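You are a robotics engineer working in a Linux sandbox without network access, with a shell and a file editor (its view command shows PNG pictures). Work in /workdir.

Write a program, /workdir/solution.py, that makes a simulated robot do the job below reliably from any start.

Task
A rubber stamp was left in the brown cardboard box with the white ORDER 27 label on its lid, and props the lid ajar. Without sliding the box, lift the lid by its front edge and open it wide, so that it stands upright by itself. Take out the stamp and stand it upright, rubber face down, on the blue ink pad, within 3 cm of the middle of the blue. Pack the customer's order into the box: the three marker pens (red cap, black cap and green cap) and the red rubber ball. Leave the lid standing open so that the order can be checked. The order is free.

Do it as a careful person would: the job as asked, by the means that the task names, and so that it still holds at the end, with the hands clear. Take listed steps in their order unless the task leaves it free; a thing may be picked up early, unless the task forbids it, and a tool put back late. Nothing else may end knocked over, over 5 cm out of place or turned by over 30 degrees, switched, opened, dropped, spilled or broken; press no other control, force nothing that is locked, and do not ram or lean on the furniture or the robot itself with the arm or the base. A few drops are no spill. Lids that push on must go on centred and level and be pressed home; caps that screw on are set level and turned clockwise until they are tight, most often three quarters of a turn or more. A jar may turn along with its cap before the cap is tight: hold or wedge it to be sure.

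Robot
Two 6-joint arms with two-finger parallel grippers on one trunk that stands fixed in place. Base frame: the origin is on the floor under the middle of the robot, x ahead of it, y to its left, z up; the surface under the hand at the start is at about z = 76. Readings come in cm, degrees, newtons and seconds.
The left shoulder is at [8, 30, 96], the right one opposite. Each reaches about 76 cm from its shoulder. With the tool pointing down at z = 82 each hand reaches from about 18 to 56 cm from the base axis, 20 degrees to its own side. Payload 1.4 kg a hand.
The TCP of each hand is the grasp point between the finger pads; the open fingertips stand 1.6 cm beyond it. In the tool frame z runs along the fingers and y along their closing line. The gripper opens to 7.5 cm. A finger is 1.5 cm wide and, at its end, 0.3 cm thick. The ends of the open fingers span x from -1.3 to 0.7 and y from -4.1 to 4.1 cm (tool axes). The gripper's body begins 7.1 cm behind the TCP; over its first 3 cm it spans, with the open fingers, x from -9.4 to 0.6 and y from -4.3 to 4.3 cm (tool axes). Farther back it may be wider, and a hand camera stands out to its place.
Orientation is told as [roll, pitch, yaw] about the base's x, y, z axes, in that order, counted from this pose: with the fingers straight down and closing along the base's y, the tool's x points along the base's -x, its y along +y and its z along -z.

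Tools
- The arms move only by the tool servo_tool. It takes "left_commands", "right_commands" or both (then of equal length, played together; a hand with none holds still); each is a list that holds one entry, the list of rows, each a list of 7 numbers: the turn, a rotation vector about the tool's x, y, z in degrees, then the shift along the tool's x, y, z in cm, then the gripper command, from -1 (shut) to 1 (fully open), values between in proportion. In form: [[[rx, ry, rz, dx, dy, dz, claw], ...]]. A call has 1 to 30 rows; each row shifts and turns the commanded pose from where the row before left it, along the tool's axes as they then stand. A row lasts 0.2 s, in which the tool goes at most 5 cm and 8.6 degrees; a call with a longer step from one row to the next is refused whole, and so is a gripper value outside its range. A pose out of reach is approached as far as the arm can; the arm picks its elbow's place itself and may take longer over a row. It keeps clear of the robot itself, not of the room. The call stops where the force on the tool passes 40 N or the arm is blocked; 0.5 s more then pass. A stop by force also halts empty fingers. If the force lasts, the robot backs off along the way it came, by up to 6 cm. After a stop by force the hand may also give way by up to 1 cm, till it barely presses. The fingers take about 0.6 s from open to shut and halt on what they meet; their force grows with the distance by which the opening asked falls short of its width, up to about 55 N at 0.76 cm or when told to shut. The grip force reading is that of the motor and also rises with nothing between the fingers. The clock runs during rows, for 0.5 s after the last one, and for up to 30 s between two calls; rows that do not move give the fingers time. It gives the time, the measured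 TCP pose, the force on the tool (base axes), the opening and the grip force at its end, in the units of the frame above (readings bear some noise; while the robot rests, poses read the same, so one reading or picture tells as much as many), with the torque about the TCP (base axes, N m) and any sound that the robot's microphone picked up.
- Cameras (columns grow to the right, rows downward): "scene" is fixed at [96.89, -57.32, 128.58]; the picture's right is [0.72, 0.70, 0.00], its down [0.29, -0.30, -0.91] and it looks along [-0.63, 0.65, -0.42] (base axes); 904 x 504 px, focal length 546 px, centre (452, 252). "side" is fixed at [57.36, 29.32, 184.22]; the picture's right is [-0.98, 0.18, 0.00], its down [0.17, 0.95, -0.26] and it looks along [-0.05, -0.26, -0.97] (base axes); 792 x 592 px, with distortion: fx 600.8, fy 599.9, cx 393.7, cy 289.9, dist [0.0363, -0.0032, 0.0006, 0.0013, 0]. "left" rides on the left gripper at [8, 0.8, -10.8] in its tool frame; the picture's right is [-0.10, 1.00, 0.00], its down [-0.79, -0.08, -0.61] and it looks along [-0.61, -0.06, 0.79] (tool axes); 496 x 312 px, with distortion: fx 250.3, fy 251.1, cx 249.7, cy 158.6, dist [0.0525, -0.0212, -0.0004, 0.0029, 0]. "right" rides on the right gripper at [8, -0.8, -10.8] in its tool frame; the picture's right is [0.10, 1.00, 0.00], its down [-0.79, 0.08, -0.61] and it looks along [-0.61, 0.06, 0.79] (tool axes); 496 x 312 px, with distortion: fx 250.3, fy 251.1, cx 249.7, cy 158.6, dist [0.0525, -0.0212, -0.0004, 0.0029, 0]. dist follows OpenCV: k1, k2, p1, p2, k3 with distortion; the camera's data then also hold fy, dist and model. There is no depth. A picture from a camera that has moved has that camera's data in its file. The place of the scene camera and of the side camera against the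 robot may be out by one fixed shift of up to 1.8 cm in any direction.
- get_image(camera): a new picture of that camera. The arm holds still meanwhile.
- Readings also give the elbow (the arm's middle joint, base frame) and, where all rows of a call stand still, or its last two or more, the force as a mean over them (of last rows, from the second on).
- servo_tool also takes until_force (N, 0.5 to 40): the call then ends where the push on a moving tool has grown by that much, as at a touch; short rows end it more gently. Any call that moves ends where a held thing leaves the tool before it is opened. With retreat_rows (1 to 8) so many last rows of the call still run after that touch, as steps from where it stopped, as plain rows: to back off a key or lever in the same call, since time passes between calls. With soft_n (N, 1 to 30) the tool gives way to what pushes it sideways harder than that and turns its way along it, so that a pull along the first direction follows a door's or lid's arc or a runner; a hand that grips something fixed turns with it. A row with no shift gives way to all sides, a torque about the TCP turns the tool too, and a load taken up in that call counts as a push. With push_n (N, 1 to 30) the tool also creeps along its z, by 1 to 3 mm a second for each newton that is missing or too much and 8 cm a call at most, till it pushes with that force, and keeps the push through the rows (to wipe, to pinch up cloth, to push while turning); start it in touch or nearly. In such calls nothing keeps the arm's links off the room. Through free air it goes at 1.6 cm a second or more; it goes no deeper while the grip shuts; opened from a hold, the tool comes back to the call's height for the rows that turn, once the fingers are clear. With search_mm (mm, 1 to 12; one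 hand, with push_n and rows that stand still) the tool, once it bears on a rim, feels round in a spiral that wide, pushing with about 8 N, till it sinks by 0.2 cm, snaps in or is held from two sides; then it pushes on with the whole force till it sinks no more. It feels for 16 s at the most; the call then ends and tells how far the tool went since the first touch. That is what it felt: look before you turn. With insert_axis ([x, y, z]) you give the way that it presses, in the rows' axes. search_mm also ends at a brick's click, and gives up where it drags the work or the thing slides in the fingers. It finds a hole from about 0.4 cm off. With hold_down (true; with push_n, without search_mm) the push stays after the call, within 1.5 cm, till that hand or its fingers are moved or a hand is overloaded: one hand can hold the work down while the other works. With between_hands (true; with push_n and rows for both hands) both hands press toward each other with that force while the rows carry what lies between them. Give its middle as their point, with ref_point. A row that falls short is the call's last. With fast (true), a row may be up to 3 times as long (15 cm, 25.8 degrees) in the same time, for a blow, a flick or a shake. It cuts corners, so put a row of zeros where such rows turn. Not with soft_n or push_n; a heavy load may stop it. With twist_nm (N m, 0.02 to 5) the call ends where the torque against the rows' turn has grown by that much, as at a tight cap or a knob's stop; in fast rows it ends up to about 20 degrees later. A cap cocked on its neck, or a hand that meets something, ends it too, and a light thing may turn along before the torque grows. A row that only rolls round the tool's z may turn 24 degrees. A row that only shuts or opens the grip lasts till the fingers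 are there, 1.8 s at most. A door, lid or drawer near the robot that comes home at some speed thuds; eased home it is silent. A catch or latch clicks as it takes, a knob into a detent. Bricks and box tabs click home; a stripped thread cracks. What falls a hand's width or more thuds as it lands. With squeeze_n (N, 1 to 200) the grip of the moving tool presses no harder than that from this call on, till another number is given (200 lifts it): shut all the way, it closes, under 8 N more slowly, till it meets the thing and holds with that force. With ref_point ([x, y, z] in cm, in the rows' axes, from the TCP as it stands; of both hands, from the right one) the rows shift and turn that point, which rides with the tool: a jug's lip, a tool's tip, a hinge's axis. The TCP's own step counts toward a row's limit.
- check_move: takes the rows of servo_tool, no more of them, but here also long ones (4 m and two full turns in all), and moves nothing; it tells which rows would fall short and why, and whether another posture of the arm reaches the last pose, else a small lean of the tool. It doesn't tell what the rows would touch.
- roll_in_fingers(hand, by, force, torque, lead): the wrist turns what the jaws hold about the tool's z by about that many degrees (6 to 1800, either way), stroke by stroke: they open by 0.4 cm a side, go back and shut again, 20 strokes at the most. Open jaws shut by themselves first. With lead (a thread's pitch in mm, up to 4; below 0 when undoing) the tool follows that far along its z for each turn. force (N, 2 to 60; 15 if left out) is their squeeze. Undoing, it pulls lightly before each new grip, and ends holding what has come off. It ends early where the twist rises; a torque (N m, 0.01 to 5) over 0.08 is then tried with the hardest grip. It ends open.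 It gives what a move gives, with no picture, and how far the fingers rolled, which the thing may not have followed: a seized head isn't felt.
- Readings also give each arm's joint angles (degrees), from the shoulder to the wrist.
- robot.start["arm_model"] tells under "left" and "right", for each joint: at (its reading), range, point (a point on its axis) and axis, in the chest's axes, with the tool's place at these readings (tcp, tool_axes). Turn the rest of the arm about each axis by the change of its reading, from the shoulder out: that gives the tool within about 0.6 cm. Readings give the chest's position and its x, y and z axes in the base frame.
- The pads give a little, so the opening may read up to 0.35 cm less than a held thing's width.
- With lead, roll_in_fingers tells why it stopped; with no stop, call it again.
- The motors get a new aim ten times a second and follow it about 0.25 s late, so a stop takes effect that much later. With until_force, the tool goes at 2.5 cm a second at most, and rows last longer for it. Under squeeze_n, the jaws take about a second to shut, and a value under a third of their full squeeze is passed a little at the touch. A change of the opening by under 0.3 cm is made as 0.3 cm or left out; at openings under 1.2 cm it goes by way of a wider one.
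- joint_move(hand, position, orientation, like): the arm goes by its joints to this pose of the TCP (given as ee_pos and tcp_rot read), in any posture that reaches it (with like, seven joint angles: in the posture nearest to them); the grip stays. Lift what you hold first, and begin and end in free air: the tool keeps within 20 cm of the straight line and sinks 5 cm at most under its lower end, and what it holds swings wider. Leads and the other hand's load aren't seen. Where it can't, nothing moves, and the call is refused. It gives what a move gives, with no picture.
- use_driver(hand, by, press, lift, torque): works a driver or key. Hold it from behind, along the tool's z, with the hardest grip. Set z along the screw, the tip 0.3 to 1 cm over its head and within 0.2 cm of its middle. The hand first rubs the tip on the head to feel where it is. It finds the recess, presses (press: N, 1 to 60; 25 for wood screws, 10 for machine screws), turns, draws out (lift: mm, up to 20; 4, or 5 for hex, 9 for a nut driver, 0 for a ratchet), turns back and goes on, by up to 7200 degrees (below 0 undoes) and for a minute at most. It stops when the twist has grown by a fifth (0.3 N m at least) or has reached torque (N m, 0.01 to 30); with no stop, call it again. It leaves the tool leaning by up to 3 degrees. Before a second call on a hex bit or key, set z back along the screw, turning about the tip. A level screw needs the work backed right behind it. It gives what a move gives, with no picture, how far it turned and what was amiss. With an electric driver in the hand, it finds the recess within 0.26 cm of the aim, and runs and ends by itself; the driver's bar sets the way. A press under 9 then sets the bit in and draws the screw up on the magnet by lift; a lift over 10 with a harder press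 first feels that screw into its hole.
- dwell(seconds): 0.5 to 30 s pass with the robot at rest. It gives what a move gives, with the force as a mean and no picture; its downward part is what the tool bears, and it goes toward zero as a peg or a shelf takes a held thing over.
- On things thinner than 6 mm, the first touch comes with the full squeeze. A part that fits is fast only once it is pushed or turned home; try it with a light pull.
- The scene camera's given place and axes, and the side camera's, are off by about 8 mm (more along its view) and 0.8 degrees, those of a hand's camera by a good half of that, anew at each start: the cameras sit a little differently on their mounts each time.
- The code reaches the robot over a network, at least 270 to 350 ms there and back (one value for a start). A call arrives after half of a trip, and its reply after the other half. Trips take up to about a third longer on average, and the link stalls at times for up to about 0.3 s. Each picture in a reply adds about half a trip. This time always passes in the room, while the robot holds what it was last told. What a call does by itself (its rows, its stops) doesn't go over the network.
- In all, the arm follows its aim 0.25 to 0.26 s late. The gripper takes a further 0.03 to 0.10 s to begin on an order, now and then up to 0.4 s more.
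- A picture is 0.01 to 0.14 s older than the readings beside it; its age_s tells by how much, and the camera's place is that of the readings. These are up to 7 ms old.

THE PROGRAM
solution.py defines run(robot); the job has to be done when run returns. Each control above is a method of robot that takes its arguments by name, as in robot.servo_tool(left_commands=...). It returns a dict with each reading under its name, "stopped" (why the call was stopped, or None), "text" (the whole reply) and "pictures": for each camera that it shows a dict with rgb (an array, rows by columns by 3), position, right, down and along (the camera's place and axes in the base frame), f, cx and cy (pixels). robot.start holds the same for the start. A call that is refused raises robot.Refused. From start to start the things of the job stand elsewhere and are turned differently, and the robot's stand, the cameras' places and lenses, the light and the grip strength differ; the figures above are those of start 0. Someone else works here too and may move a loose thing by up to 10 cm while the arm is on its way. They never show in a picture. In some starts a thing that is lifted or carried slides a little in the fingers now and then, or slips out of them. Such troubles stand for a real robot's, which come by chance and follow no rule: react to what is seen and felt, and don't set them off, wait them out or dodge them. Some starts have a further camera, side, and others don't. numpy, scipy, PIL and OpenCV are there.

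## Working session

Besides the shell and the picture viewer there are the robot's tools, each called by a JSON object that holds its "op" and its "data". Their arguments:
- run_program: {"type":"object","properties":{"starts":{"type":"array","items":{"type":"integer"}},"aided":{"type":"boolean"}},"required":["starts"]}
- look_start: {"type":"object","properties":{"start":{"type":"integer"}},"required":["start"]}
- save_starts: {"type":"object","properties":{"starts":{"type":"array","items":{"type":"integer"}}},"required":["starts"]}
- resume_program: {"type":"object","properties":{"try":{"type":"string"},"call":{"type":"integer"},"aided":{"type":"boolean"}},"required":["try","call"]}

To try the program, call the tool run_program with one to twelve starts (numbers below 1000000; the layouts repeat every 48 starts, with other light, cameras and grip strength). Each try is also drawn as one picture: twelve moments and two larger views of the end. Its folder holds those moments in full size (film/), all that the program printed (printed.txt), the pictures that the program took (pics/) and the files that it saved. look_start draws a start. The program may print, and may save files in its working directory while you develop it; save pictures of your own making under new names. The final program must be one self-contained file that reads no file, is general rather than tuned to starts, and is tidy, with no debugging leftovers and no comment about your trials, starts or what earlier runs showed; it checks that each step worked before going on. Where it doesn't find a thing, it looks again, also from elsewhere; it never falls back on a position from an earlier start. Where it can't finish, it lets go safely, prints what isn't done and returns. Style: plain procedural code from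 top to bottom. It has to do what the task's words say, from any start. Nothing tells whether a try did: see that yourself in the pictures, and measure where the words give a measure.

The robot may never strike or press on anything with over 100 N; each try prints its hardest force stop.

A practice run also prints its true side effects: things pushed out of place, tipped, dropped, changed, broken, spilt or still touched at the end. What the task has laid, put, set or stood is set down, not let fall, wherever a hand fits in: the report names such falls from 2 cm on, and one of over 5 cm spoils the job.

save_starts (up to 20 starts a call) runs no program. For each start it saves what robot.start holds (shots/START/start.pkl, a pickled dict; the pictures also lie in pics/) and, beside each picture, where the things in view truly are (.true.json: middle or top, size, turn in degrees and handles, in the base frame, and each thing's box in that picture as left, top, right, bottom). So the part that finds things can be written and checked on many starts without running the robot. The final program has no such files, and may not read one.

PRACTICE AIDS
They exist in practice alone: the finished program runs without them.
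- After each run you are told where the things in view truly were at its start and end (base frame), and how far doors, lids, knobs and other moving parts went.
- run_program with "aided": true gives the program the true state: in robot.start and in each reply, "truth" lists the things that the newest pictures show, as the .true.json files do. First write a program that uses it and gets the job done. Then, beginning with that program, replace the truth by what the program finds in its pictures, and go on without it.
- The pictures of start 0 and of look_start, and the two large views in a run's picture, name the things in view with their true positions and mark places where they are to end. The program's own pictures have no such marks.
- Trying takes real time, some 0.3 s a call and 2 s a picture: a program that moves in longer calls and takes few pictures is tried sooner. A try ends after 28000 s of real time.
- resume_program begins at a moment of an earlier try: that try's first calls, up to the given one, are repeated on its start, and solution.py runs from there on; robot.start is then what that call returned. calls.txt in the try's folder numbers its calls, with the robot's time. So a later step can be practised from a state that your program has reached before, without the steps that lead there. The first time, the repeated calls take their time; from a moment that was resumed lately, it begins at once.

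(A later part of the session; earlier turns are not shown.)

```bash
cd /workdir && cat src/c_cam.py src/d_box.py src/e_calib.py
```

```text
# ---------------------------------------------------------------- pictures

def camera(picture):
    R = Rotation.from_matrix(np.array([picture['right'], picture['down'], picture['along']], float).T).as_matrix()
    K = np.array([[picture['f'], 0, picture['cx']], [0, picture.get('fy', picture['f']), picture['cy']], [0, 0, 1.0]])
    rgb = np.asarray(picture['rgb'])[..., :3].astype(np.float32)
    return {'T': pose(R, picture['position']), 'K': K, 'dist': np.array(picture.get('dist', np.zeros(5)), float),
            'rgb': cv2.GaussianBlur(rgb, (0, 0), 0.6), 'hidden': np.zeros(rgb.shape[:2], bool), 'hand': None}


def project(cam, P, T=None):
    """Pixels of points; T stands in for the camera's own pose."""
    Q = apply(inv(cam['T'] if T is None else T), P)
    depth = np.maximum(Q[..., 2], 1e-3)
    x, y = Q[..., 0] / depth, Q[..., 1] / depth
    k1, k2, p1, p2, k3 = cam['dist']
    r2 = np.minimum(x * x + y * y, 2.0)
    gain = 1 + r2 * (k1 + r2 * (k2 + r2 * k3))
    near = x * x + y * y < 2.0
    u = x * gain + near * (2 * p1 * x * y + p2 * (r2 + 2 * x * x))
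    v = y * gain + near * (p1 * (r2 + 2 * y * y) + 2 * p2 * x * y)
    K = cam['K']
    return np.clip(np.stack([K[0, 0] * u + K[0, 2], K[1, 1] * v + K[1, 2]], -1), -5000, 5000)


def rays(cam, uv):
    flat = cv2.undistortPoints(np.asarray(uv, float).reshape(-1, 1, 2), cam['K'], cam['dist']).reshape(-1, 2)
    return unit(np.c_[flat, np.ones(len(flat))] @ cam['T'][:3, :3].T)


def on_plane(cam, uv, z):
    d, eye = rays(cam, uv), cam['T'][:3, 3]
    return eye + d * (z - eye[2]) / np.minimum(d[:, 2:], -1e-3)


def in_view(cam, uv, margin=3):
    """Which pixels lie inside the picture and are not covered by the gripper."""
    h, w = cam['hidden'].shape
    u, v = np.round(uv[..., 0]).astype(int), np.round(uv[..., 1]).astype(int)
    inside = (u >= margin) & (u < w - margin) & (v >= margin) & (v < h - margin)
    return inside & ~cam['hidden'][v.clip(0, h - 1), u.clip(0, w - 1)]


def sample(image, uv):
    at = [uv[..., 1], uv[..., 0]]
    if image.ndim == 2:
        return map_coordinates(image, at, order=1, mode='nearest')
    return np.stack([map_coordinates(image[..., k], at, order=1, mode='nearest') for k in range(image.shape[2])], -1)


def top_view(cam, z, centre, half, cell):
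    """The picture redrawn on a level plane: colours, where they are valid, and the place of each cell."""
    steps = np.arange(-half, half + cell / 2, cell)
    P = np.stack(np.broadcast_arrays(centre[0] + steps[:, None], centre[1] + steps[None, :], z), -1)
    uv = project(cam, P)
    flat = uv.astype(np.float32)
    return cv2.remap(cam['rgb'], flat[..., 0], flat[..., 1], cv2.INTER_LINEAR), in_view(cam, uv, 1), P


def warmth(rgb):
    return (rgb[..., 0] - rgb[..., 2]) / (rgb.sum(-1) + 30)


def wire(segments, spacing):
    """Points, directions and outward normals along (start, end, normal) segments."""
    P, D, N = [], [], []
    for a, b, normal in segments:
        a, b = np.array(a, float), np.array(b, float)
        n = max(1, int(np.linalg.norm(b - a) / spacing))
        P.append(a + (b - a) * (np.arange(n)[:, None] + 0.5) / n)
        D.append(np.tile(unit(b - a), (n, 1)))
        N.append(np.tile(unit(normal), (n, 1)))
    return np.vstack(P), np.vstack(D), np.vstack(N)


def match_edges(cam, image, T, P, D, reach, least=4.0):
    """Across each model edge point, the strongest edge within reach pixels: found, pixel, normal."""
    uv = project(cam, P, T)
    along = unit(project(cam, P + 0.1 * D, T) - uv)
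    normal = along[:, ::-1] * [1, -1]
    offsets = np.arange(-reach - 0.5, reach + 0.51, 0.25)
    Q = uv[:, None] + normal[:, None] * offsets[:, None]
    profile = sum(sample(image, Q + along[:, None] * e) for e in (-1.5, 0, 1.5)).reshape(len(P), len(offsets), -1) / 3
    strength = np.linalg.norm(profile[:, 4:] - profile[:, :-4], axis=-1)
    offsets = offsets[2:-2]
    peak = (strength[:, 1:-1] >= strength[:, 2:]) & (strength[:, 1:-1] >= strength[:, :-2])
    best = 1 + (peak * strength[:, 1:-1] * np.exp(-0.5 * (offsets[1:-1] / reach) ** 2)).argmax(1)
    rows = np.arange(len(P))
    hit = uv + normal * offsets[best][:, None]
    return peak[rows, best - 1] & (strength[rows, best] > least) & in_view(cam, hit), hit, normal


# ---------------------------------------------------------------- the box and its lid
# Box frame: origin in the middle of the hinge, x from the front to the back, z up.

LID_AJAR, LID_WIDE = 7.7, 98.0
LID_TOP, LID_FRONT, LID_BACK, LID_HALF, LID_SKIRT = 6.22, -23.74, -0.62, 11.52, 12.95
LID_EDGE, LID_CORNER = np.array([-24.42, 0.0, 0.3]), np.array([-24.54, 12.5, 2.22])
LABEL_MIDDLE, LABEL_HALF = np.array([-12.16, 0.0, LID_TOP]), (2.53, 5.53)
TRAY_FRONT, TRAY_HALF, TRAY_WALL = -23.4, 10.45, 5.7


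def hinge(angle):
    return pose(rot([0, angle, 0]), [0, 0, 0])


def box_wire(angle=LID_AJAR, spacing=1.2):
    """Edges of the nearly shut box in the box frame, and which of them belong to the label."""
    x, (a, b) = LABEL_MIDDLE[0], LABEL_HALF
    label = [s for k in (-1, 1) for s in (([x - a + 0.4, k * b, LID_TOP], [x + a - 0.4, k * b, LID_TOP], UP),
                                          ([x + k * a, 0.4 - b, LID_TOP], [x + k * a, b - 0.4, LID_TOP], UP))]
    ahead = [-1, 0, 0.1]
    lid = [([LID_FRONT, -11, LID_TOP], [LID_FRONT, 11, LID_TOP], [-0.6, 0, 1]),
           ([LID_BACK, -11, LID_TOP - 0.05], [LID_BACK, 11, LID_TOP - 0.05], UP),
           (LID_EDGE - [0, 9.3, 0], LID_EDGE + [0, 9.3, 0], ahead)]
    tray = [([TRAY_FRONT, -10, 0], [TRAY_FRONT, 10, 0], [-1, 0, -0.45])]
    for k in (-1, 1):
        corner = LID_CORNER * [1, k, 1]
        lid += [([LID_FRONT + 0.5, k * LID_HALF, LID_TOP], [LID_BACK - 0.5, k * LID_HALF, LID_TOP], [0, 0.4 * k, 1]),
                ([-20, k * LID_SKIRT, 0.41], [-6, k * LID_SKIRT, 0.41], [0, k, 0.25]),
                (LID_EDGE + [0, k * 9.6, 0], corner, ahead), ([-21.7, k * LID_SKIRT, 0.41], corner, [0, k, 0.2])]
        turns = np.linspace(0, 2 * np.pi, int(9.6 / spacing) + 1)[:, None]
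        hole = [-24.03, k * 3.51, 3.69] + 0.73 * (np.cos(turns) * [0.11, 0, 0.99] + np.sin(turns) * [0, 1, 0])
        lid += [(p, q, [-1, 0, -0.2]) for p, q in zip(hole, hole[1:])]
    parts, H = [wire(label, spacing / 1.5), wire(lid, spacing), wire(tray, spacing)], hinge(angle)[:3, :3]
    P, D, N = (np.vstack([parts[0][i] @ H.T, parts[1][i] @ H.T, parts[2][i]]) for i in range(3))
    return P, D, N, np.arange(len(P)) < len(parts[0][0])


def seen_wire(cam, T, B, model):
    P, D, N, special = model
    P, D, N = apply(B, P), D @ B[:3, :3].T, N @ B[:3, :3].T
    facing = (unit(T[:3, 3] - P) * N).sum(1) > 0.08
    facing &= apply(inv(T), P)[:, 2] > 4
    return P[facing], D[facing], special[facing]


def align(cam, B, model, turn, shift):
    """Coarse search for the camera pose that lays the model's edges on those of the picture."""
    grey = cv2.GaussianBlur(np.log(cam['rgb'][..., 0] + 25), (0, 0), 1.5)
    gx, gy = (cv2.Sobel(grey, cv2.CV_32F, i, 1 - i) / 8 for i in (1, 0))
    P, D, _ = seen_wire(cam, cam['T'], B, model)
    f, distance = cam['K'][0, 0], np.linalg.norm(P.mean(0) - cam['T'][:3, 3])
    span = 2 * int(min(24, f * (np.radians(turn) + shift / distance) / 2 + 1))
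    moves = np.stack(np.meshgrid(*[np.arange(-span, span + 1, 2)] * 2), -1).reshape(-1, 1, 2)
    best = (-np.inf, None)
    for roll, ahead in itertools.product(np.arange(-int(turn / 1.5), int(turn / 1.5) + 1) * 1.5, (-0.5, 0, 0.5)):
        T = cam['T'] @ twist(np.array([0, 0, roll, 0, 0, ahead * shift]))
        uv = project(cam, P, T)
        d = unit(project(cam, P + 0.1 * D, T) - uv)
        Q = np.round(uv + moves).astype(int)
        u, v = Q[..., 0].clip(0, grey.shape[1] - 1), Q[..., 1].clip(0, grey.shape[0] - 1)
        across = np.minimum(np.abs(gx[v, u] * d[:, 1] - gy[v, u] * d[:, 0]), 0.04)
        along = np.minimum(np.abs(gx[v, u] * d[:, 0] + gy[v, u] * d[:, 1]), 0.04)
        score = ((across - 0.5 * along) * in_view(cam, Q)).sum(1)
        if score.max() > best[0]:
            best = (score.max(), uv + moves[score.argmax()])
    ok = in_view(cam, best[1])
    if ok.sum() < 10:
        return np.zeros(6)
    return solve(lambda x: (project(cam, P[ok], cam['T'] @ twist(x)) - best[1][ok]).ravel() / 6,
                 np.zeros(6), [turn / 2] * 3 + [shift / 2] * 3, 3, 3)[0]


def fit_box(cam, B, model, turn, shift):
    """Camera pose at which the box at B fits the picture; turn and shift are the largest errors expected."""
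    x = align(cam, B, model, turn, shift)
    warm = 2 * (cam['rgb'][..., 0] - cam['rgb'][..., 2])
    for reach in (5, 4, 3, 2, 1.5):
        T = cam['T'] @ twist(x)
        P, D, special = seen_wire(cam, T, B, model)
        shown = in_view(cam, project(cam, P, T))
        if shown.sum() < 20:
            return None
        P, D, special = P[shown], D[shown], special[shown]
        ok, hit, normal = match_edges(cam, cam['rgb'], T, P, D, reach)
        if special.any():
            ok[special], hit[special], _ = match_edges(cam, warm, T, P[special], D[special], reach)
        x, r, H = solve(lambda x: ((project(cam, P, cam['T'] @ twist(x)) - hit) * normal).sum(1) * ok / 0.8,
                        x, [turn / 2] * 3 + [shift / 2] * 3, reach / 2.5, 2)
    good = ok & (np.abs(r) < 1.1)
    return {'T': cam['T'] @ twist(x), 'info': H, 'count': good.sum(), 'share': good.mean()}


def label_spots(cam):
    """Places and turns of pale patches of the label's size on brown card, best first."""
    cell, spots = 0.4, []
    rgb, valid, P = top_view(cam, TABLE + 7.8, (55, 0), 72, cell)
    warm, grey = (warmth(rgb) * valid).astype(np.float32), np.log(rgb.mean(-1) + 20)
    busy = np.abs(grey - cv2.GaussianBlur(grey, (0, 0), 3))
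    u, v = np.mgrid[-28:29, -28:29] * cell
    for yaw in np.radians(np.arange(-90, 90, 10)):
        a, b = np.abs(u * np.cos(yaw) + v * np.sin(yaw)), np.abs(v * np.cos(yaw) - u * np.sin(yaw))
        inner = (a < LABEL_HALF[0]) & (b < LABEL_HALF[1])
        ring = (a < LABEL_HALF[0] + 3.5) & (b < LABEL_HALF[1] + 3) & ((a > LABEL_HALF[0] + 0.7) | (b > LABEL_HALF[1] + 0.7))

        def mean(image, mask):
            return cv2.filter2D(image, -1, (mask / mask.sum()).astype(np.float32))
        around = mean(warm, ring)
        score = around - mean(warm, inner) - 1.5 * np.sqrt(np.maximum(mean(warm * warm, ring) - around ** 2, 0))
        score *= (mean(busy, inner) > 0.04) & (mean(grey, inner) > mean(grey, ring) - 0.4) & valid
        for i, j in np.argwhere((score > 0.004) & (score == cv2.dilate(score, np.ones((15, 15))))):
            spots.append((score[i, j], P[i, j], np.degrees(yaw)))
    kept = []
    for _, p, yaw in sorted(spots, key=lambda s: -s[0]):
        if all(np.linalg.norm(p - other) > 6 for other, _ in kept):
            kept.append((p, yaw))
    return kept[:3]


def box_fits(fit):
    return fit is not None and fit['count'] > 50 and fit['share'] > 0.75


def spot_box(cam):
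    """The labelled box in one picture, its front towards the robot: the fit and the box frame it refers to."""
    found, model = [], box_wire()
    for p, yaw in label_spots(cam):
        yaw += 180 * (level(0, 0, yaw)[:3, 0] @ p < 0)
        for extra in (0, -5, 5):
            B = level(0, 0, yaw + extra, TABLE + 0.1)
            B[:2, 3] = (p - apply(B @ hinge(LID_AJAR), LABEL_MIDDLE))[:2]
            fit = fit_box(cam, B, model, *((8, 4) if cam['hand'] else (3, 4)))
            if box_fits(fit):
                found.append((fit, B))
                break
    return max(found, key=lambda f: f[0]['count'], default=(None, None))


# ---------------------------------------------------------------- calibrating cameras and arms on the box

MOUNT_SPREAD = np.array([0.35] * 3 + [0.35] * 3)
OFFSET_USUAL = np.array([0.0, 0.5, 0.0, 0.5, 0.0, 0.0])
OFFSET_SPREAD = np.array([0.8, 0.7, 0.7, 3.5, 2.0, 2.5])
BASE_SPREAD = {'right': [0.2, 0.1, 0.1], 'left': [1.5, 0.6, 0.3]}
FIXED_SPREAD = np.array([0.45] * 3 + [1.0] * 3)
VIEW_NOISE = np.array([0.2] * 3 + [0.12] * 3)
CARD_TINT = (0.15, 0.0, -0.2)


def finger_wire():
    """Outline of the open fingers as their camera sees it, in the tool frame."""
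    segments = []
    for k in (-1, 1):
        def at(x, y, z):
            return [x, k * (OPEN / 2 + y), z]
        segments += [(at(0.62, 0.22, 1.3), at(0.52, 0.71, -0.9), UP), (at(0.52, 0.86, -1.5), at(0.65, 2.22, -5.1), UP),
                     (at(-0.7, 0, 1.2), at(-4.19, 0.2, -2.6), UP)] + [(at(0.3, 0, 1.69), at(0.3, 0.3, 1.69), UP)] * 3
    return wire(segments, 0.42)[:2]


def fit_mount(hand):
    """How the camera sits on its gripper, from the fingers in the mean of the pictures taken so far."""
    arm = S[hand]
    cam = dict(arm['lens'], T=arm['seat'])
    image = 60 * np.log(np.mean(arm['pictures'], 0) + 20)
    grey = cv2.GaussianBlur(image.mean(-1), (0, 0), 1.2)
    gx, gy = (cv2.Sobel(grey, cv2.CV_32F, i, 1 - i) / 8 for i in (1, 0))
    P, D = finger_wire()
    d = unit(project(cam, P + 0.1 * D) - project(cam, P))
    shifts = np.stack(np.meshgrid(*[np.arange(-1, 1.01, 0.1)] * 2, np.arange(-1.35, 1.36, 0.15)), -1).reshape(-1, 3)
    uv = project(cam, P, cam['T'] @ pose(np.eye(3), shifts))
    score = np.minimum(np.abs(sample(gx, uv) * d[:, 1] - sample(gy, uv) * d[:, 0]), 4).sum(1)
    x = np.r_[0, 0, 0, shifts[score.argmax()]]
    for reach in (3, 2, 1.5):
        ok, hit, normal = match_edges(cam, image, cam['T'] @ twist(x), P, D, reach, 2)
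        x, _, H = solve(lambda x: ((project(cam, P, cam['T'] @ twist(x)) - hit) * normal).sum(1) * ok / 0.8,
                        x, MOUNT_SPREAD, 1.2, 2)
    arm['mount'] = x
    arm['fingers'] = x, np.linalg.cholesky(H + np.diag(MOUNT_SPREAD ** -2)).T


def eye(hand):
    """The hand camera's pose in the tool frame."""
    return S[hand]['seat'] @ twist(S[hand]['mount'])


def gripper_mask(hand, opening):
    cam = dict(S[hand]['lens'], T=eye(hand))
    mask = np.zeros(cam['hidden'].shape, np.uint8)
    outline = np.array([(-7, 0, -6), (-0.4, 0, 1.7), (0.7, 0.1, 1.7), (0.55, 0.8, -1.2), (0.7, 2.35, -5.4),
                        (0.7, 2.35, -6.6), (-6, 2.35, -9)])
    w = opening / 2 + 2.35
    shapes = [(outline + [0, opening / 2, 0]) * [1, k, 1] for k in (-1, 1)]
    shapes.append([(0.7, -max(w, 4), -6.3), (0.7, max(w, 4), -6.3), (0.7, 5, -8.5), (0.7, -5, -8.5)])
    for shape in shapes:
        cv2.fillPoly(mask, [np.round(project(cam, shape)).astype(np.int32)], 1)
    return cv2.dilate(mask, cv2.getStructuringElement(cv2.MORPH_ELLIPSE, (9, 9))) > 0


def seen_through(name, picture):
    """A picture with the best known pose of its camera."""
    cam = camera(picture)
    cam['name'], cam['given'] = name, cam['T']
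    if name in SIDE:
        cam['hand'], cam['q'] = name, joints(name, shifted(cam['T'], S[name]['base']) @ inv(S[name]['seat']))
        cam['hidden'] = gripper_mask(name, width(name))
    cam['T'] = true_camera(cam)
    return cam


def true_camera(cam):
    if cam['hand']:
        return tool_at(cam['hand'], cam['q'] + S[cam['hand']]['offset']) @ eye(cam['hand'])
    return cam['given'] @ twist(S['fixed'][cam['name']])


def look(name):
    return seen_through(name, call('get_image', camera=name)['pictures'][name])


def note_cast(cam, T, B):
    """Measure a camera's colour cast on the label and on the card round it."""
    grid = np.array(list(itertools.product(np.linspace(-1, 1, 12), np.linspace(-1, 1, 20), [0])))
    casts = []
    for P, tint, darkest in ((grid * [2.1, 5, 0], (0, 0, 0), 60), (10 * grid[np.abs(grid[:, 0]) > 0.4], CARD_TINT, 0)):
        uv = project(cam, apply(B @ hinge(LID_AJAR), LABEL_MIDDLE + P), T)
        L = np.log(sample(cam['rgb'], uv)[in_view(cam, uv)] + 12)
        if len(L) > 20:
            L = np.median(L[L[:, 1] >= np.percentile(L[:, 1], darkest)], 0)
            casts.append(L - L[1] - tint)
    if len(casts) == 2:
        S['casts'].setdefault(cam['name'], []).append(np.mean(casts, 0))


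def note_view(cam, fit, B):
    """Keep a fitted picture of the box as a measurement of its camera against the box."""
    note_cast(cam, fit['T'], B)
    spread = np.linalg.inv(fit['info'] / 3 + 1e-3 * np.eye(6)) + np.diag(VIEW_NOISE ** 2) * bool(cam['hand'])
    S['views'].append((cam, inv(fit['T']) @ B, np.linalg.cholesky(np.linalg.inv(spread)).T))


def adjust():
    """Solve all views together for the box's place and the errors of arms and cameras; returns each view's misfit."""
    names, B = list(S['fixed']), S['box']

    def residual(x):
        S['box'] = level(B[0, 3] + x[0], B[1, 3] + x[1], yaw_of(B) + x[2], TABLE + 0.1 + x[3])
        out = []
        for hand, part in zip(SIDE, x[4:34].reshape(2, 15).copy()):
            arm = S[hand]
            arm['offset'], arm['base'], arm['mount'] = part[:6] + OFFSET_USUAL, part[6:9], part[9:]
            out.append(arm['fingers'][1] @ (arm['mount'] - arm['fingers'][0]))
        S['fixed'] = dict(zip(names, x[34:].reshape(-1, 6).copy()))
        out += [W @ untwist(G @ inv(S['box']) @ true_camera(cam)) for cam, G, W in S['views']]
        return np.concatenate(out)
    x = np.concatenate([np.zeros(4)] + [np.r_[S[h]['offset'] - OFFSET_USUAL, S[h]['base'], S[h]['mount']] for h in SIDE]
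                       + [S['fixed'][name] for name in names])
    spread = np.concatenate([[30, 30, 30, 0.05]] + [np.r_[OFFSET_SPREAD, BASE_SPREAD[h], [9] * 6] for h in SIDE]
                            + [FIXED_SPREAD] * len(names))
    _, r, _ = solve(residual, x, spread, 2.5, 3)
    return np.linalg.norm(r[12:].reshape(-1, 6), axis=1)


def viewpoints(hand, target, points, distances, tilts=(0, 70), count=6000):
    """Reachable, clear tool poses whose camera looks at the target, with the share of the points each one shows."""
    towards = target - arm_root(hand)
    heading = np.degrees(np.arctan2(towards[1], towards[0])) + PICK.uniform(-55, 55, count)
    R = tool_axes(heading, PICK.uniform(*tilts, count), PICK.uniform(-110, 110, count))
    sight = unit(np.c_[PICK.uniform(-0.12, 0.12, count), PICK.uniform(-0.36, -0.1, count), np.ones(count)])
    T = pose(R, target - (R @ apply(eye(hand), sight * PICK.uniform(*distances, (count, 1)))[..., None])[..., 0])
    T = T[(slack(hand, T) > 6) & (T[:, 2, 3] < TABLE + 36)]
    if len(T):
        T = T[clearance(hand, T, OPEN, scene_blocks() + robot_blocks(hand)) > 5]
    if not len(T):
        return T, np.zeros(0)
    cam = dict(S[hand]['lens'], hidden=gripper_mask(hand, OPEN))
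    return T, in_view(cam, project(cam, points, T @ eye(hand))).mean(1)


def calibrate(hand, wanted=6):
    """Look at the box from several postures, as different as can be, and adjust after each."""
    model, taken, good = box_wire(), [], 0
    for _ in range(wanted + 5):
        B = S['box']
        middle = apply(B, [-14, 0, 7])
        far = max(0.0, np.linalg.norm((middle - arm_root(hand))[:2]) - 62)
        T, shown = viewpoints(hand, middle, apply(B, model[0]), (26 + far / 2, 38 + far))
        if not len(T) or good >= wanted:
            break
        q = joints(hand, T)
        steep = unit((T @ eye(hand))[:, :3, 3] - middle) @ (B @ hinge(LID_AJAR))[:3, 2]
        scale = [1, 1, 1, 1, 1, 0.6]
        novelty = np.min([np.linalg.norm((q - t) * scale, axis=1) for t in taken], 0) if taken else -np.abs(q[:, 5]) / 5
        best = np.argmax(np.minimum(novelty, 55) + 150 * np.minimum(shown, 0.92) + 150 * np.minimum(steep, 0.45)
                         - np.abs(q - read_joints(hand)).max(1) / 12)
        taken.append(q[best])
        travel(hand, T[best])
        cam = look(hand)
        S[hand]['pictures'].append(cam['rgb'])
        fit = fit_box(cam, B, model, *((10, 4) if good == 0 else (4, 2)))
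        if not box_fits(fit):
            fit, B = spot_box(cam)
        if fit:
            note_view(cam, fit, B)
            fit_mount(hand)
            misfit = adjust()
            dbg('view', hand, fit['count'], round(fit['share'], 2), misfit.round(1))
            if good >= 2 and misfit.max() > 6:
                del S['views'][misfit.argmax()]
                adjust()
            good = sum(view[0]['hand'] == hand for view in S['views'])
    dbg(hand, S[hand]['offset'], S[hand]['base'], S[hand]['mount'], S['box'][:3, 3], yaw_of(S['box']))
    if good < 3:
        raise Trouble('the %s hand camera does not make out the box' % hand)


def find_box():
    """Find the box in the fixed cameras, failing that by looking round with the hand cameras."""
    def pictures():
        yield from map(look, list(S['fixed']))
        if not S['views']:
            park_both()
            yield from map(look, list(S['fixed']))
        for swing, hand in itertools.product((25, 0, -25), SIDE):
            if not S['views']:
                travel(hand, tool_at(hand, [-SIDE[hand] * swing, 0, 90, 60, 0, 0]))
                yield look(hand)
                park(hand)
    for cam in pictures():
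        fit, B = spot_box(cam)
        if fit:
            S['box'] = B
            note_view(cam, fit, B)
            adjust()
    if not S['views']:
        raise Trouble('the box with the label is not to be seen')
```

```bash
cd /workdir && cat src/h_plan.py src/i_look.py
```

```text
# ---------------------------------------------------------------- planning where to grasp and where to set down

# The point of the tool frame that goes to the thing's middle, the openings to choose from, the widths of a good grip, the squeeze.
GRIPS = {'ball': ((-0.1, 0, 0.5), (7.0, 6.0), (3.6, 4.9), 22), 'stamp': ((-0.1, 0, 0.3), (6.0,), (1.0, 3.4), 40)}
GRIPS.update({name: ((-0.1, 0, 1.05), (4.4, 3.2), (1.2, 2.3), 30) for name in PENS})
FINGERTIPS, LET_GO = ((0.7, 0, 1.65), (-0.6, 0, 1.65)), 1.4
PEN_LANES, BALL_LANES = (2.3, -1.2, -4.7), (6.6, 7.0)


def above_ground(T, opening, ground, gap=0.25):
    """Raise tool poses just as far as the fingertips need."""
    tips = [(x, y, z) for x, z in ((0.7, 1.65), (-0.6, 1.65), (-3.4, -1.7)) for y in (-opening / 2 - 0.3, opening / 2 + 0.3)]
    rise = np.maximum(ground + gap - apply(T, tips)[..., 2].min(-1), 0)
    return shifted(T, rise[..., None] * UP), rise


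def lift_height(P):
    return np.where(in_tray(P), TRAY_WALL + 2.0, 4.5)


def backed(T, distance):
    return shifted(T, -distance * T[..., :3, 2])


def stand_off(T):
    """From where the hand camera has a last good look at a thing and its neighbours."""
    return shifted(backed(T, 7), 2 * UP)


def posture_cost(hand, T, ends):
    """Cost of tool poses by their lean and by how near they and the ends of their ways are to the joint limits."""
    room = np.min([slack(hand, stop) for stop in [T] + ends], 0)
    lean = np.degrees(np.arccos(np.clip(-T[:, 2, 2], -1, 1))) / 30 + np.abs(T[:, 2, 1]) * 8
    return np.where(room > 2, np.maximum(14 - room, 0) / 5 + lean + np.abs(joints(hand, T)[:, 5]) / 150, np.inf)


def crowding_cost(gap, least=0.35, wanted=1.8):
    return np.where(gap > least, 3 * np.maximum(wanted - gap, 0) ** 1.5, np.inf)


def arm_gap(hand, T, ends, opening, blocks):
    stops = [T] + [shifted(T, (end - T)[:, :3, 3] * part) for end in ends for part in (0.3, 0.65, 1)]
    return np.min([clearance(hand, stop, opening, blocks, landing=True) for stop in stops], 0)


def grasp_options(hand, name, T, count=5000):
    """Tool poses that grasp a thing at T, their openings and their costs."""
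    point, openings, _, _ = GRIPS[name]
    heading, middle = PICK.uniform(0, 360, count), np.tile(T[:3, 3], (count, 1))
    shift = PICK.choice([0, 0, -1.5, 1.5, -3], count) * (name in PENS)
    if name in PENS or (name == 'stamp' and T[2, 2] < 0.7):
        axis = T[:3, 0] if name in PENS else T[:3, 2]
        heading = np.degrees(np.arctan2(axis[1], axis[0])) + 180 * PICK.integers(2, size=count)
        middle += shift[:, None] * axis
    lean = PICK.normal(0, 9, (count, 1)).clip(-22, 22) * rot(heading[:, None] * UP)[:, :, 0]
    R = rot(lean) @ tool_axes(heading, PICK.uniform(-42, 68, count), 0)
    options, blocks = [], scene_blocks(name) + robot_blocks(hand, True)
    for rank, opening in enumerate(openings):
        G, rise = above_ground(pose(R, middle - R @ point), opening, support(T[:3, 3]))
        ends = [stand_off(G), shifted(G, lift_height(T[:3, 3]) * UP)]
        cost = posture_cost(hand, G, ends) + np.where(rise < 0.55, 3 * rise, np.inf) + np.abs(shift) / 2 + rank
        ok = np.flatnonzero(np.isfinite(cost))[:500]
        if len(ok):
            cost = cost[ok] + crowding_cost(arm_gap(hand, G[ok], [end[ok] for end in ends], opening, blocks))
            options += [option for option in zip(G[ok], itertools.repeat(opening), cost) if np.isfinite(option[2])]
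    return options


def relay_spots(count):
    """Places on the open bench between the things that are known to stand on it, and their costs."""
    corners = apply(S['box'], [[x, y, 0] for x in (TRAY_FRONT, 0) for y in (-TRAY_HALF, TRAY_HALF)])
    hull = cv2.convexHull(np.vstack([corners] + S['bench'])[:, :2].astype(np.float32))
    P = np.c_[PICK.uniform(25, 60, count), PICK.uniform(-16, 16, count), np.zeros(count)]
    inside = np.array([cv2.pointPolygonTest(hull, tuple(p[:2]), True) for p in P])
    far = np.max([np.linalg.norm((P - arm_root(hand))[:, :2], axis=1) for hand in SIDE], 0)
    return P, np.where((inside > 0) & ~in_tray(P, -3), np.maximum(far - 44, 0) / 4 + np.maximum(4 - inside, 0), np.inf)


def tray_spots(name, count):
    """Places and turns in the tray, and their costs: the ball keeps to its side, the pens to three lanes beside it."""
    B, stray = S['box'], PICK.random(count) < 0.3
    side = np.sign(apply(inv(B), S['things'].get('ball', np.eye(4))[:3, 3])[1] + 1e-6)
    lanes = np.array(PEN_LANES if name in PENS else BALL_LANES)
    y = np.where(stray, PICK.uniform(-8.5, 8.5, count), PICK.choice(lanes, count) + PICK.normal(0, 0.2, count))
    turn = PICK.normal(0, np.where(stray, 35, 6))
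    astray = np.abs(y[:, None] - lanes).min(1)
    cost = np.minimum(3 * astray + (turn / 7) ** 2, 12) if name in PENS else np.minimum(6 * astray, 20)
    return (apply(B, np.c_[PICK.uniform(TRAY_FRONT + 2, -4, count), side * y, np.zeros(count)]),
            yaw_of(B) + turn + (180 * PICK.integers(2, size=count) if name in PENS else PICK.uniform(0, 360, count)), cost)


def targets_for(name, goal, T, count, dip):
    """Poses in which a thing may be set down in the tray, on the pad or on the bench, and their costs.

    A pen may go down with one end first, by up to dip degrees."""
    if goal == 'tray':
        P, yaw, cost = tray_spots(name, count)
    elif goal == 'pad':
        turn = PICK.normal(0, 30, count)
        P, cost = np.tile(S['things']['pad'][:3, 3], (count, 1)), (np.abs(turn) / 25) ** 2
        yaw = yaw_of(S['things']['pad']) + turn + 180 * PICK.integers(2, size=count)
    else:
        (P, cost), yaw = relay_spots(count), PICK.uniform(0, 360, count)
    R, pitch = rot(yaw[:, None] * UP), PICK.uniform(-dip, dip, count) * (PICK.random(count) < 0.5) * (name in PENS)
    if name in PENS:
        R = R @ rot(pitch[:, None] * [0, 1, 0]) @ rot(PICK.normal(0, 14, (count, 1)) * [1, 0, 0] + [np.degrees(np.arctan2(T[2, 1], T[2, 2])), 0, 0])
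    elif name == 'ball':
        R = R @ rot(PICK.normal(0, 22, (count, 3))) @ T[:3, :3]
    P[:, 2] = support(P) + SHAPES[name]['rests'][0][1] + 5.85 * np.abs(np.sin(np.radians(pitch)))
    targets, balls = pose(R, P), SHAPES[name]['balls']
    gap = gap_to(scene_blocks(name, goal), apply(targets, balls[:, :3]), balls[:, 3])
    front = gap_to(tray_blocks()[:1], apply(targets, balls[:, :3]), balls[:, 3])
    cost = cost + np.abs(pitch) / 2 + {'tray': crowding_cost(gap, 0.7, 1.5) + crowding_cost(front, 1.2, 2.8) / 2, 'pad': 0,
                   'bench': crowding_cost(gap, 1.5, 4) / 3}[goal]
    return targets[np.isfinite(cost)], cost[np.isfinite(cost)]


def placings(hand, name, goal, T, grips, costs, opening):
    """Ways to set down a thing that is now at T with one of the grips, cheapest first: cost, grip, tool pose, target."""
    targets, target_costs = targets_for(name, goal, T, *((20000, 10) if S[hand]['holds'] else (2500, 0)))
    if not len(targets) or not len(grips):
        return []
    pairs = PICK.permutation(len(grips) * len(targets))[:40000]
    i, j = pairs % len(grips), pairs // len(grips)
    tool, rise = above_ground(targets[j] @ grips[i], opening, support(targets[j, :3, 3]), 0.2)
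    over = shifted(tool, lift_height(tool[:, :3, 3])[:, None] * UP)
    cost = costs[i] + target_costs[j] + posture_cost(hand, tool, [over]) + np.where(rise < 1.0, 2 * rise, np.inf)
    cost += np.abs(joints(hand, tool) - joints(hand, T @ grips)[i]).max(1) / 60
    ranked = np.argsort(cost)[:np.isfinite(cost).sum()]
    ok = np.r_[ranked[:600], ranked[600::len(ranked) // 1000 + 1]]
    if not len(ok):
        return []
    cost = cost[ok] + crowding_cost(arm_gap(hand, tool[ok], [over[ok]], opening, scene_blocks(name) + robot_blocks(hand, True)), 0.5)
    return [(cost[k], i[ok[k]], tool[ok[k]], targets[j[ok[k]]]) for k in np.argsort(cost)[:40] if np.isfinite(cost[k])]


def carries(hand, name, goal, T):
    """Ways for one hand to bring a thing from T to the goal, cheapest first."""
    options = grasp_options(hand, name, T)
    if not options:
        return []
    grasps, openings, costs = (np.array(part) for part in zip(*options))
    found = placings(hand, name, goal, T, inv(T) @ grasps, costs, sum(GRIPS[name][2]) / 2 + LET_GO + 0.2)
    return [{'cost': cost, 'hand': hand, 'goal': goal, 'grasp': grasps[i], 'opening': openings[i], 'target': target}
            for cost, i, _, target in found]


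def plan_move(name):
    """The cheapest way to bring a thing to its goal, if need be by setting it down for the other hand first."""
    T, goal = S['things'][name], 'pad' if name == 'stamp' else 'tray'
    for brush in (0.5, 1.1):
        S['brush'] = brush
        plans = [plan for hand in SIDE for plan in carries(hand, name, goal, T)[:1]]
        if min([plan['cost'] for plan in plans], default=np.inf) > 10:
            for first in [plan for hand in SIDE for plan in carries(hand, name, 'bench', T)[:40:8]]:
                for second in [plan for hand in SIDE for plan in carries(hand, name, goal, first['target'])[:1]]:
                    plans.append(dict(first, cost=first['cost'] + second['cost'] + (7 if name == 'ball' else 3)))
        if plans:
            break
    else:
        raise Trouble('no way to bring the %s to the %s' % (name, goal))
    return min(plans, key=lambda plan: plan['cost'])


# ---------------------------------------------------------------- looking round

def nearest_hand(P):
    return min(SIDE, key=lambda hand: np.linalg.norm(P - arm_root(hand)))


def view(hand, target, points, distances=(24, 36), variety=0):
    """A picture of the points from as steep as can be, taken with this hand; variety asks for another side."""
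    far = max(0.0, np.linalg.norm((target - arm_root(hand))[:2]) - 60)
    T, shown = viewpoints(hand, target, points, (distances[0] + far / 2, distances[1] + far))
    if not len(T):
        return look(hand)
    eyes = (T @ eye(hand))[:, :3, 3]
    sight = unit(eyes - target)
    merit = 100 * shown + 45 * sight[:, 2] + 25 * variety * sight[:, 1] - np.abs(joints(hand, T) - read_joints(hand)).max(1) / 8
    best = max(np.argsort(-merit)[:80], key=lambda k: merit[k] - 100 * screened(box_blocks(), eyes[k], points).mean())
    if width(hand) < OPEN - 0.3:
        set_fingers(hand, OPEN)
    travel(hand, T[best])
    return look(hand)


def outline_of(name):
    return apply(S['things'][name], SHAPES[name]['outline'][:, :3])


def track(cam, name, share):
    """A known thing's pose in this picture, or None. A flat view tells little about distance, so that is kept from before."""
    last = S['things'][name]
    sight = unit((last - cam['T'])[:3, 3])
    trust, away = min(1.6 * sight[2] ** 2, 1.0), unit(sight * [1, 1, 0])
    T = find(cam, name, last[:3, 3], 2.5, share)
    if T is None:
        return find(cam, name, last[:3, 3], 13, 0.7) if trust > 0.5 else None
    farther = (T - last)[:3, 3] @ away
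    if abs(farther) > 2.5 or abs(T[2, 2] - last[2, 2]) > 0.5 and name == 'stamp':
        return T if trust > 0.5 else None
    if name == 'stamp' and trust < 0.5:
        T = pose(last[:3, :3], T[:3, 3])
    return shifted(T, (trust - 1) * farther * away)


def refresh(cam, wanted, names=None):
    """Update the things that this picture shows at or near their places; returns whether the wanted one is among them."""
    shown = []
    for name in names or list(S['things']):
        last = S['things'][name]
        sight = cam['T'][:3, 3] - last[:3, 3]
        if name == wanted or (np.linalg.norm(sight) < 70 * unit(sight)[2] and in_view(cam, project(cam, outline_of(name))).mean() > 0.7):
            T = track(cam, name, 0.4 if name == wanted else 0.7)
            if T is not None and gone_from(name, T, last) < 2.5:
                S['bench'].append(T[:3, 3])
            if T is not None and (name != 'pad' or name == wanted or gone_from(name, T, last) > 1.5):
                S['things'][name] = T
                shown.append(name)
    return wanted in shown


def discover(cam, names, centre, reach):
    for name in names:
        T = None if name in S['things'] else find(cam, name, centre, reach, 0.65)
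        if T is not None:
            S['things'][name] = T


def confirm(name, hand=None):
    """Look at a thing from close by, and forget it if it is not there. A new place counts once a second view shows it too."""
    P = S['things'][name][:3, 3]
    for turn, variety in enumerate((0, 2, -2, 0)):
        hand = hand if hand and turn < 2 else nearest_hand(P)
        park(other(hand))
        cam = view(hand, P, np.vstack([ring(P, 8), outline_of(name)]), variety=variety)
        if refresh(cam, name):
            last, P = P, S['things'][name][:3, 3]
            if np.linalg.norm((P - last)[:2]) < 3.5:
                return True
    S['empty'].setdefault(name, []).append(P)
    del S['things'][name]
    return False


def within_reach(P):
    return np.linalg.norm((P - arm_root(nearest_hand(P)))[:2]) < 76


def survey(names):
    """Find things that are not known: with the fixed cameras, then by going over the bench with the hand cameras."""
    def missing():
        return [name for name in names if name not in S['things']]
    B = S['box']
    if missing():
        park_both()
        for camera_name in sorted(S['fixed'], reverse=True):
            cam = look(camera_name)
            for name in missing():
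                discover(cam, [name], apply(B, [-12, 0, 0]), 14)
                discover(cam, [name], apply(B, [-15, 10, 0]), 60)
                if name in S['things'] and not within_reach(S['things'][name][:3, 3]):
                    del S['things'][name]
    spots = [(-12, 0)] * int(S['lid'] > 60) + [(-24, -20), (-26, 24), (-24, 48), (-32, 0), (-6, 26), (-6, -22), (-4, 50), (-22, 64)]
    for variety, (x, y) in itertools.product((0, 1), spots):
        P = apply(B, [x, y, 1])
        if missing():
            hand = nearest_hand(P)
            park(other(hand))
            cam = view(hand, P, ring(P, 8 if in_tray(P) else 13), (28, 40), variety * (-SIDE[hand]))
            discover(cam, missing(), P, 28)
    return missing()


def tray_in(cam, reach, marked=0.84):
    """The box frame from the open tray in a picture, searched within reach of its last place, or None."""
    shape, screens = SHAPES['tray'], screens_for(cam)[len(tray_blocks()):]
    middle, steps = pose(np.eye(3), [TRAY_FRONT / 2, 0, 0]), np.arange(-reach, reach + 0.1, 0.75)
    turns = np.linspace(-2 * reach, 2 * reach, int(reach) + 1)
    T = slid(S['box'] @ middle)(np.array(list(itertools.product(steps, steps, turns)))) @ inv(middle)
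    score = np.concatenate([judge(cam, shape, part, 0.55, screens)[0] for part in np.array_split(T, len(T) // 1500 + 1)])
    T, verdict = sharpen(cam, shape, lambda x: slid(T[score.argmax()] @ middle)(x) @ inv(middle), (0.4, 0.4, 1.5), screens)
    dbg('tray', cam['name'], reach, untwist(inv(S['box']) @ T)[2:5], np.array(verdict))
    return T if verdict[1] > (0.5 if reach else 0.25) and verdict[2] > marked else None


def box_shift(B):
    corners = [[x, y, 0] for x in (TRAY_FRONT, 0) for y in (-TRAY_HALF, TRAY_HALF)]
    return np.linalg.norm(apply(B, corners) - apply(S['box'], corners), axis=1).max()


def move_box(B):
    """Note a new place of the box and of what is in it."""
    for name, T in S['things'].items():
        if in_tray(T[:3, 3]):
            S['things'][name] = B @ inv(S['box']) @ T
    S['box'] = B


def follow_tray():
    """Note a new place of the tray if the fixed cameras clearly show one; returns whether they did."""
    cams = []
    for name in sorted(S['fixed'], reverse=True):
        cams.append(look(name))
        B = tray_in(cams[-1], 0, 0.74)
        if B is not None and box_shift(B) < 1.8:
            return False
    for cam in cams:
        B = tray_in(cam, 12)
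        if B is not None and box_shift(B) > 2:
            move_box(B)
            return True
    return False


def lidded_box_in(cam):
    """The box frame from the nearly shut box in a picture, or None."""
    fit, B = spot_box(cam)
    if fit is None:
        return None
    B = cam['T'] @ inv(fit['T']) @ B
    middle = apply(B @ hinge(LID_AJAR), LABEL_MIDDLE)
    sight = middle - cam['T'][:3, 3]
    shift = sight * (S['box'][2, 3] - B[2, 3]) / sight[2]
    return level(*(B[:3, 3] + shift)[:2], yaw_of(B), S['box'][2, 3])


def relocate_box():
    """Find the box and the angle of its lid afresh."""
    def pictures():
        for name in sorted(S['fixed'], reverse=True):
            yield look(name)
        for variety in (0, 1, -1):
            middle = apply(S['box'], [-14, 0, 5])
            yield view(nearest_hand(middle), middle, ring(middle, 17), (34, 48), variety)
    park_both()
    for cam in pictures():
        B = lidded_box_in(cam) if S['lid'] < 60 else None
        if B is not None:
            S['box'], S['lid'] = B, LID_AJAR
            if cam['hand']:
                return
        else:
            B = tray_in(cam, 12)
            if B is not None:
                S['box'] = B
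                return check_lid(nearest_hand(B[:3, 3]))
    raise Trouble('the box is not to be seen')
```

```bash
cd /workdir && cat src/j_carry.py src/z_run.py
```

```text
# ---------------------------------------------------------------- picking up and setting down

def gone_from(name, A, B):
    """How far the ends of a thing lie apart in two poses."""
    ends = np.array([[0, 0, 0]] + {'ball': [], 'pad': [], 'stamp': [[0, 0, -KNOB_HEIGHT]]}.get(name, [[6, 0, 0], [-6, 0, 0]]), float)
    return np.linalg.norm(apply(A, ends) - apply(B, ends), axis=1).max()


def grasp_moved(name, grasp, A, B):
    """The grasp, planned for a thing at A, carried over to the thing at B."""
    if name in PENS:
        return B @ inv(A) @ grasp
    return shifted(grasp, B[:3, 3] - A[:3, 3])


def reach_for(name):
    """Bring a hand round a thing, following it with the hand camera; returns the plan.

    If the thing seems to have moved, it is looked at from above. Where that shows it in its old place,
    the next approach takes only small corrections from its close pictures."""
    def anything_moved():
        return any(gone_from(n, T, S['things'].get(n, T)) > 1.5 for n, T in planned_for.items()
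                   if n == name or np.linalg.norm((S['things'].get(n, T) - plan['grasp'])[:3, 3]) < 14)

    def grasp():
        return grasp_moved(name, plan['grasp'], planned_for[name], S['things'][name])

    def look_from_above():
        if not confirm(name, hand):
            raise Trouble('the %s is not where it was' % name)

    def still_there():
        seen = refresh(look(hand), name)
        if false_alarm and anything_moved():
            S['things'].update(planned_for)
        return false_alarm or (seen and not anything_moved())
    seen_by, false_alarm = nearest_hand(S['things'][name][:3, 3]), False
    for _ in range(6):
        plan, planned_for = plan_move(name), dict(S['things'])
        hand = plan['hand']
        dbg('plan', name, hand, plan['goal'], plan['cost'], plan['opening'], 'tilt', np.degrees(np.arccos(-plan['grasp'][2, 2])))
        if hand != seen_by:
            seen_by = hand
            look_from_above()
            if anything_moved():
                continue
        park(other(hand))
        if width(hand) < OPEN - 0.3:
            set_fingers(hand, OPEN)
        travel(hand, stand_off(grasp()))
        if still_there():
            must(glide(hand, backed(grasp(), 3.2), 0.9, opening=plan['opening']))
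            settle(hand, backed(grasp(), 3.2), 0.4, 2)
            if still_there():
                must(glide(hand, grasp(), 0.6))
                settle(hand, grasp(), (0.5, 0.5, 0.4 if name in PENS else 0.25), 3)
                dbg('at', (where(hand) - grasp())[:3, 3])
                return plan
            must(glide(hand, stand_off(plan['grasp'])))
        look_from_above()
        false_alarm = gone_from(name, planned_for[name], S['things'][name]) < 1.5
    raise Trouble('the %s cannot be got between the fingers' % name)


def holding(hand, name):
    return GRIPS[name][2][0] < width(hand) < GRIPS[name][2][1]


def centred(name, G):
    """A thing's pose in the tool frame once the fingers have closed on it."""
    G = shifted(G, [0, -G[1, 3], 0])
    if name in PENS:
        G[:3, :3] = rot(np.degrees(np.cross(G[:3, 0], unit(G[:3, 0] * [1, 0, 1])))) @ G[:3, :3]
    return G


def pick_up(hand, name):
    """For a pen the fingertips go right down to the surface, and after a miss a little more firmly."""
    arm, T = S[hand], S['things'][name]
    if name in PENS:
        gap = apply(where(hand), FINGERTIPS)[:, 2].min() - support(T[:3, 3])
        must(glide(hand, shifted(aimed(hand), -(max(gap, 0) + 0.1 + 0.4 * min(S['misses'][name], 2)) * UP), 0.4))
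    set_fingers(hand, 0, squeeze_n=GRIPS[name][3])
    dbg('closed', width(hand), S['reply'][hand + '_finger_force'], 'tips', apply(where(hand), FINGERTIPS)[:, 2].min() - TABLE)
    if not holding(hand, name):
        S['misses'][name] += 1
        raise Trouble('the fingers have missed the %s' % name)
    arm['holds'], arm['grip'] = name, inv(centred(name, inv(where(hand)) @ T))
    del S['things'][name]
    rebase(hand)
    must(glide(hand, shifted(aimed(hand), lift_height(T[:3, 3]) * UP), 0.8))


def check_grip(hand, cam):
    """See how the thing now sits between the fingers; returns whether it has slid."""
    arm, name = S[hand], S[hand]['holds']
    if not holding(hand, name):
        raise Trouble('the %s has slipped out of the fingers' % name)
    tool, pivot = where(hand), pose(np.eye(3), GRIPS[name][0])
    x = np.array(list(itertools.product(np.arange(-12, 13) / 5, np.arange(-6, 10) / 5, [0] if name == 'ball' else range(-42, 43, 3))))
    T = tool @ pivot @ pose(rot(x[:, 2:] * [0, 1, 0]), x[:, [0, 0, 1]] * [1, 0, 1]) @ inv(pivot) @ inv(arm['grip'])
    score, *verdict = judge(cam, SHAPES[name], T, 0.22, [])
    size = np.linalg.norm(x * [1, 1, 0.08], axis=1)
    best, verdict = np.argmax(score - 0.1 * size), np.transpose([score] + verdict)
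    dbg('grip', name, width(hand), x[best], verdict[best], verdict[size.argmin()])
    if score[best] < score[size.argmin()] + (0.35 if name in PENS else 0.2) or not convincing(verdict[best], 0.35, 0.8):
        return False
    arm['grip'] = inv(T[best]) @ tool
    return True


def follow_pad(cam):
    """Note a new place of the pad if this picture or a fixed camera shows one; returns whether it did."""
    last = S['things']['pad']
    if find(cam, 'pad', last[:3, 3], 1, 0.25) is not None:
        return False
    for name in sorted(S['fixed'], reverse=True):
        T = find(look(name), 'pad', last[:3, 3], 13, 0.5)
        if T is not None:
            moved = gone_from('pad', T, last) > 1.5
            S['things']['pad'] = T if moved else last
            return moved
    return False


def put_down(hand, goal):
    """Carry what the hand holds to the goal, or to the bench if its grip does not allow that, and let go."""
    arm, name = S[hand], S[hand]['holds']
    check_grip(hand, look(hand))
    for _ in range(5):
        for place in (goal, 'bench'):
            ways = placings(hand, name, place, where(hand) @ inv(arm['grip']), arm['grip'][None], np.zeros(1), width(hand) + LET_GO + 0.2)
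            if ways:
                break
        else:
            raise Trouble('no place to set down the %s' % name)
        cost, _, tool, target = ways[0]
        dbg('place', name, place, cost, untwist(inv(S['box']) @ target)[2:], 'tilt', np.degrees(np.arccos(-tool[2, 2])))
        over = shifted(tool, lift_height(target[:3, 3]) * UP)
        travel(hand, over, 2.0)
        cam = look(hand)
        if not (check_grip(hand, cam) or (place == 'tray' and follow_tray()) or (place == 'pad' and follow_pad(cam))):
            break
    sag = apply(tool @ inv(arm['grip']), SHAPES[name]['balls'][:, :3])[:, 2] - SHAPES[name]['balls'][:, 3]
    tool = above_ground(shifted(tool, (support(target[:3, 3]) + 0.1 - sag.min()) * UP), width(hand), support(target[:3, 3]), 0.15)[0]
    must(glide(hand, shifted(tool, UP), 0.7))
    settle(hand, shifted(tool, UP), (0.45, 0.45, 0.25), 3)
    must(glide(hand, tool, 0.3))
    dbg('down', (where(hand) - tool)[:3, 3])
    let_go(hand)
    S['things'][name] = level(*target[:2, 3], yaw_of(target), support(target[:3, 3]) + SHAPES[name]['rests'][0][1])
    must(glide(hand, over, 0.7))
    return place


def let_go(hand):
    set_fingers(hand, min(width(hand) + LET_GO, OPEN))
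    wait(0.5)
    S[hand]['holds'] = None


def back_off(hand):
    """After a step has failed: set down what is still held, get clear and park."""
    name = S[hand]['holds']
    wait(0.5)
    rebase(hand)
    if name is not None and holding(hand, name):
        if not attempt(put_down, hand, 'bench') and S[hand]['holds'] and holding(hand, name):
            lower_load(hand)
    S[hand]['holds'] = None
    if width(hand) < 4:
        set_fingers(hand, width(hand) + LET_GO)
    T = where(hand)
    ways = [end for end in (backed(T, 7), stand_off(T), shifted(T, 7 * UP)) if slack(hand, end) > 0]
    if ways and clearance(hand, T, width(hand), scene_blocks()) < 3:
        glide(hand, max(ways, key=lambda end: clearance(hand, line(T, end), width(hand), scene_blocks()).clip(None, 2).mean()), 0.8)


def recover():
    """Bring both hands empty to their parking places, as far as that can be done."""
    for hand in SIDE:
        attempt(back_off, hand)
    if not attempt(park_both):
        for hand in SIDE:
            attempt(rise_and_park, hand)


def rise_and_park(hand):
    for lift in ((12, 4), (6, 10), (2, 14)):
        T = raised(hand, where(hand), *lift)
        if T is not None and where(hand)[2, 3] < TABLE + 30 and attempt(glide, hand, T):
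            break
    park(hand)


def lower_load(hand):
    """Set the load down right where it is."""
    balls, T = load_of(hand), where(hand)
    drop = (apply(T, balls[:, :3])[:, 2] - balls[:, 3]).min() - support(T[:3, 3])
    follow(hand, line(T, shifted(T, -drop * UP), 0.5), until_force=12)
    let_go(hand)


def bring(name):
    """Move a thing to its goal or a step nearer to it, and look at where it has come to rest."""
    park_both()
    plan = reach_for(name)
    pick_up(plan['hand'], name)
    put_down(plan['hand'], plan['goal'])
    confirm(name)


# ---------------------------------------------------------------- the job

def take_over(robot):
    start = robot.start
    S.clear()
    S.update(robot=robot, reply=start, box=None, lid=LID_AJAR, misses=dict.fromkeys(SHAPES, 0), brush=0.5, things={}, empty={}, casts={}, bench=[],
             free=[np.array(start[hand + '_ee_pos'], float) for hand in SIDE],
             fixed={name: np.zeros(6) for name in start['pictures'] if name not in SIDE})
    for hand in SIDE:
        cam = camera(start['pictures'][hand])
        S[hand] = {'offset': np.zeros(6), 'base': np.zeros(3), 'opening': OPEN, 'holds': None, 'lens': cam, 'pictures': [cam['rgb']]}
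        S[hand]['seat'] = inv(read_tool(start, hand)) @ cam['T']
        rebase(hand, 0.0)
        fit_mount(hand)


def measure_up():
    """Find the box and calibrate arms and cameras on it; it must stand still meanwhile."""
    S['views'] = []
    find_box()
    park_both()
    for hand in ('left', 'right'):
        calibrate(hand)
        park(hand)
    for name in {cam['name'] for cam, _, _ in S['views']} - set(SIDE):
        B = lidded_box_in(look(name))
        dbg('still', name, B is not None and box_shift(B))
        if B is not None and box_shift(B) > 2:
            raise Trouble('the box has been moved')


def prepare():
    for _ in range(3):
        if attempt(measure_up):
            survey(('pad',) + ORDER)
            return
        recover()
    raise Trouble('the box cannot be measured')


def done(name):
    """Whether a thing, as last seen, is where it belongs."""
    T = S['things'].get(name)
    if T is None or (name == 'stamp' and 'pad' not in S['things']):
        return False
    if name == 'stamp':
        return T[2, 2] > 0.9 and np.linalg.norm((T - S['things']['pad'])[:2, 3]) < 2.0
    return in_tray(outline_of(name), -0.5).all()


def locate(name):
    """Find a thing and make sure of it from close by."""
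    for _ in range(4):
        if survey([name]):
            break
        if confirm(name):
            return
    raise Trouble('the %s is not to be seen' % name)


def see_to(name):
    if name == 'stamp':
        locate('pad')
    locate(name)
    if not done(name):
        bring(name)


def move_things(failures):
    for _ in range(35):
        left = [name for name in failures if not done(name) and failures[name] < 7]
        if not left:
            return
        name = min(left, key=lambda name: failures[name] // 2)
        if not attempt(see_to, name):
            failures[name] += 1
            recover()


def inspect():
    """Look over the finished work once more."""
    follow_tray()
    for name in ('pad', 'stamp'):
        if name in S['things']:
            confirm(name)
    middle = apply(S['box'], [TRAY_FRONT / 2, 0, 1])
    hand = nearest_hand(middle)
    park(other(hand))
    cam = view(hand, middle, ring(middle, 9))
    for name in ORDER:
        if name in S['things'] and not refresh(cam, name, [name]):
            confirm(name)
    check_lid(hand)


def left_undone():
    jobs = {'open the lid wide': S['lid'] >= LID_UPRIGHT, 'stand the stamp on the pad': done('stamp')}
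    jobs.update({'pack the ' + name: done(name) for name in ORDER})
    return [job for job, finished in jobs.items() if not finished]


def do_job():
    prepare()
    failures = dict.fromkeys(('stamp',) + ORDER, 0)
    for _ in range(3):
        if S['lid'] < LID_UPRIGHT:
            open_lid()
        move_things(failures)
        if not attempt(inspect):
            recover()
        elif not left_undone():
            return


def run(robot):
    take_over(robot)
    attempt(do_job)
    recover()
    undone = left_undone()
    print('Not done: ' + ', '.join(undone) if undone else 'The lid stands open, the stamp is on the pad and the order is packed.')
    dbg('undone', undone)
```

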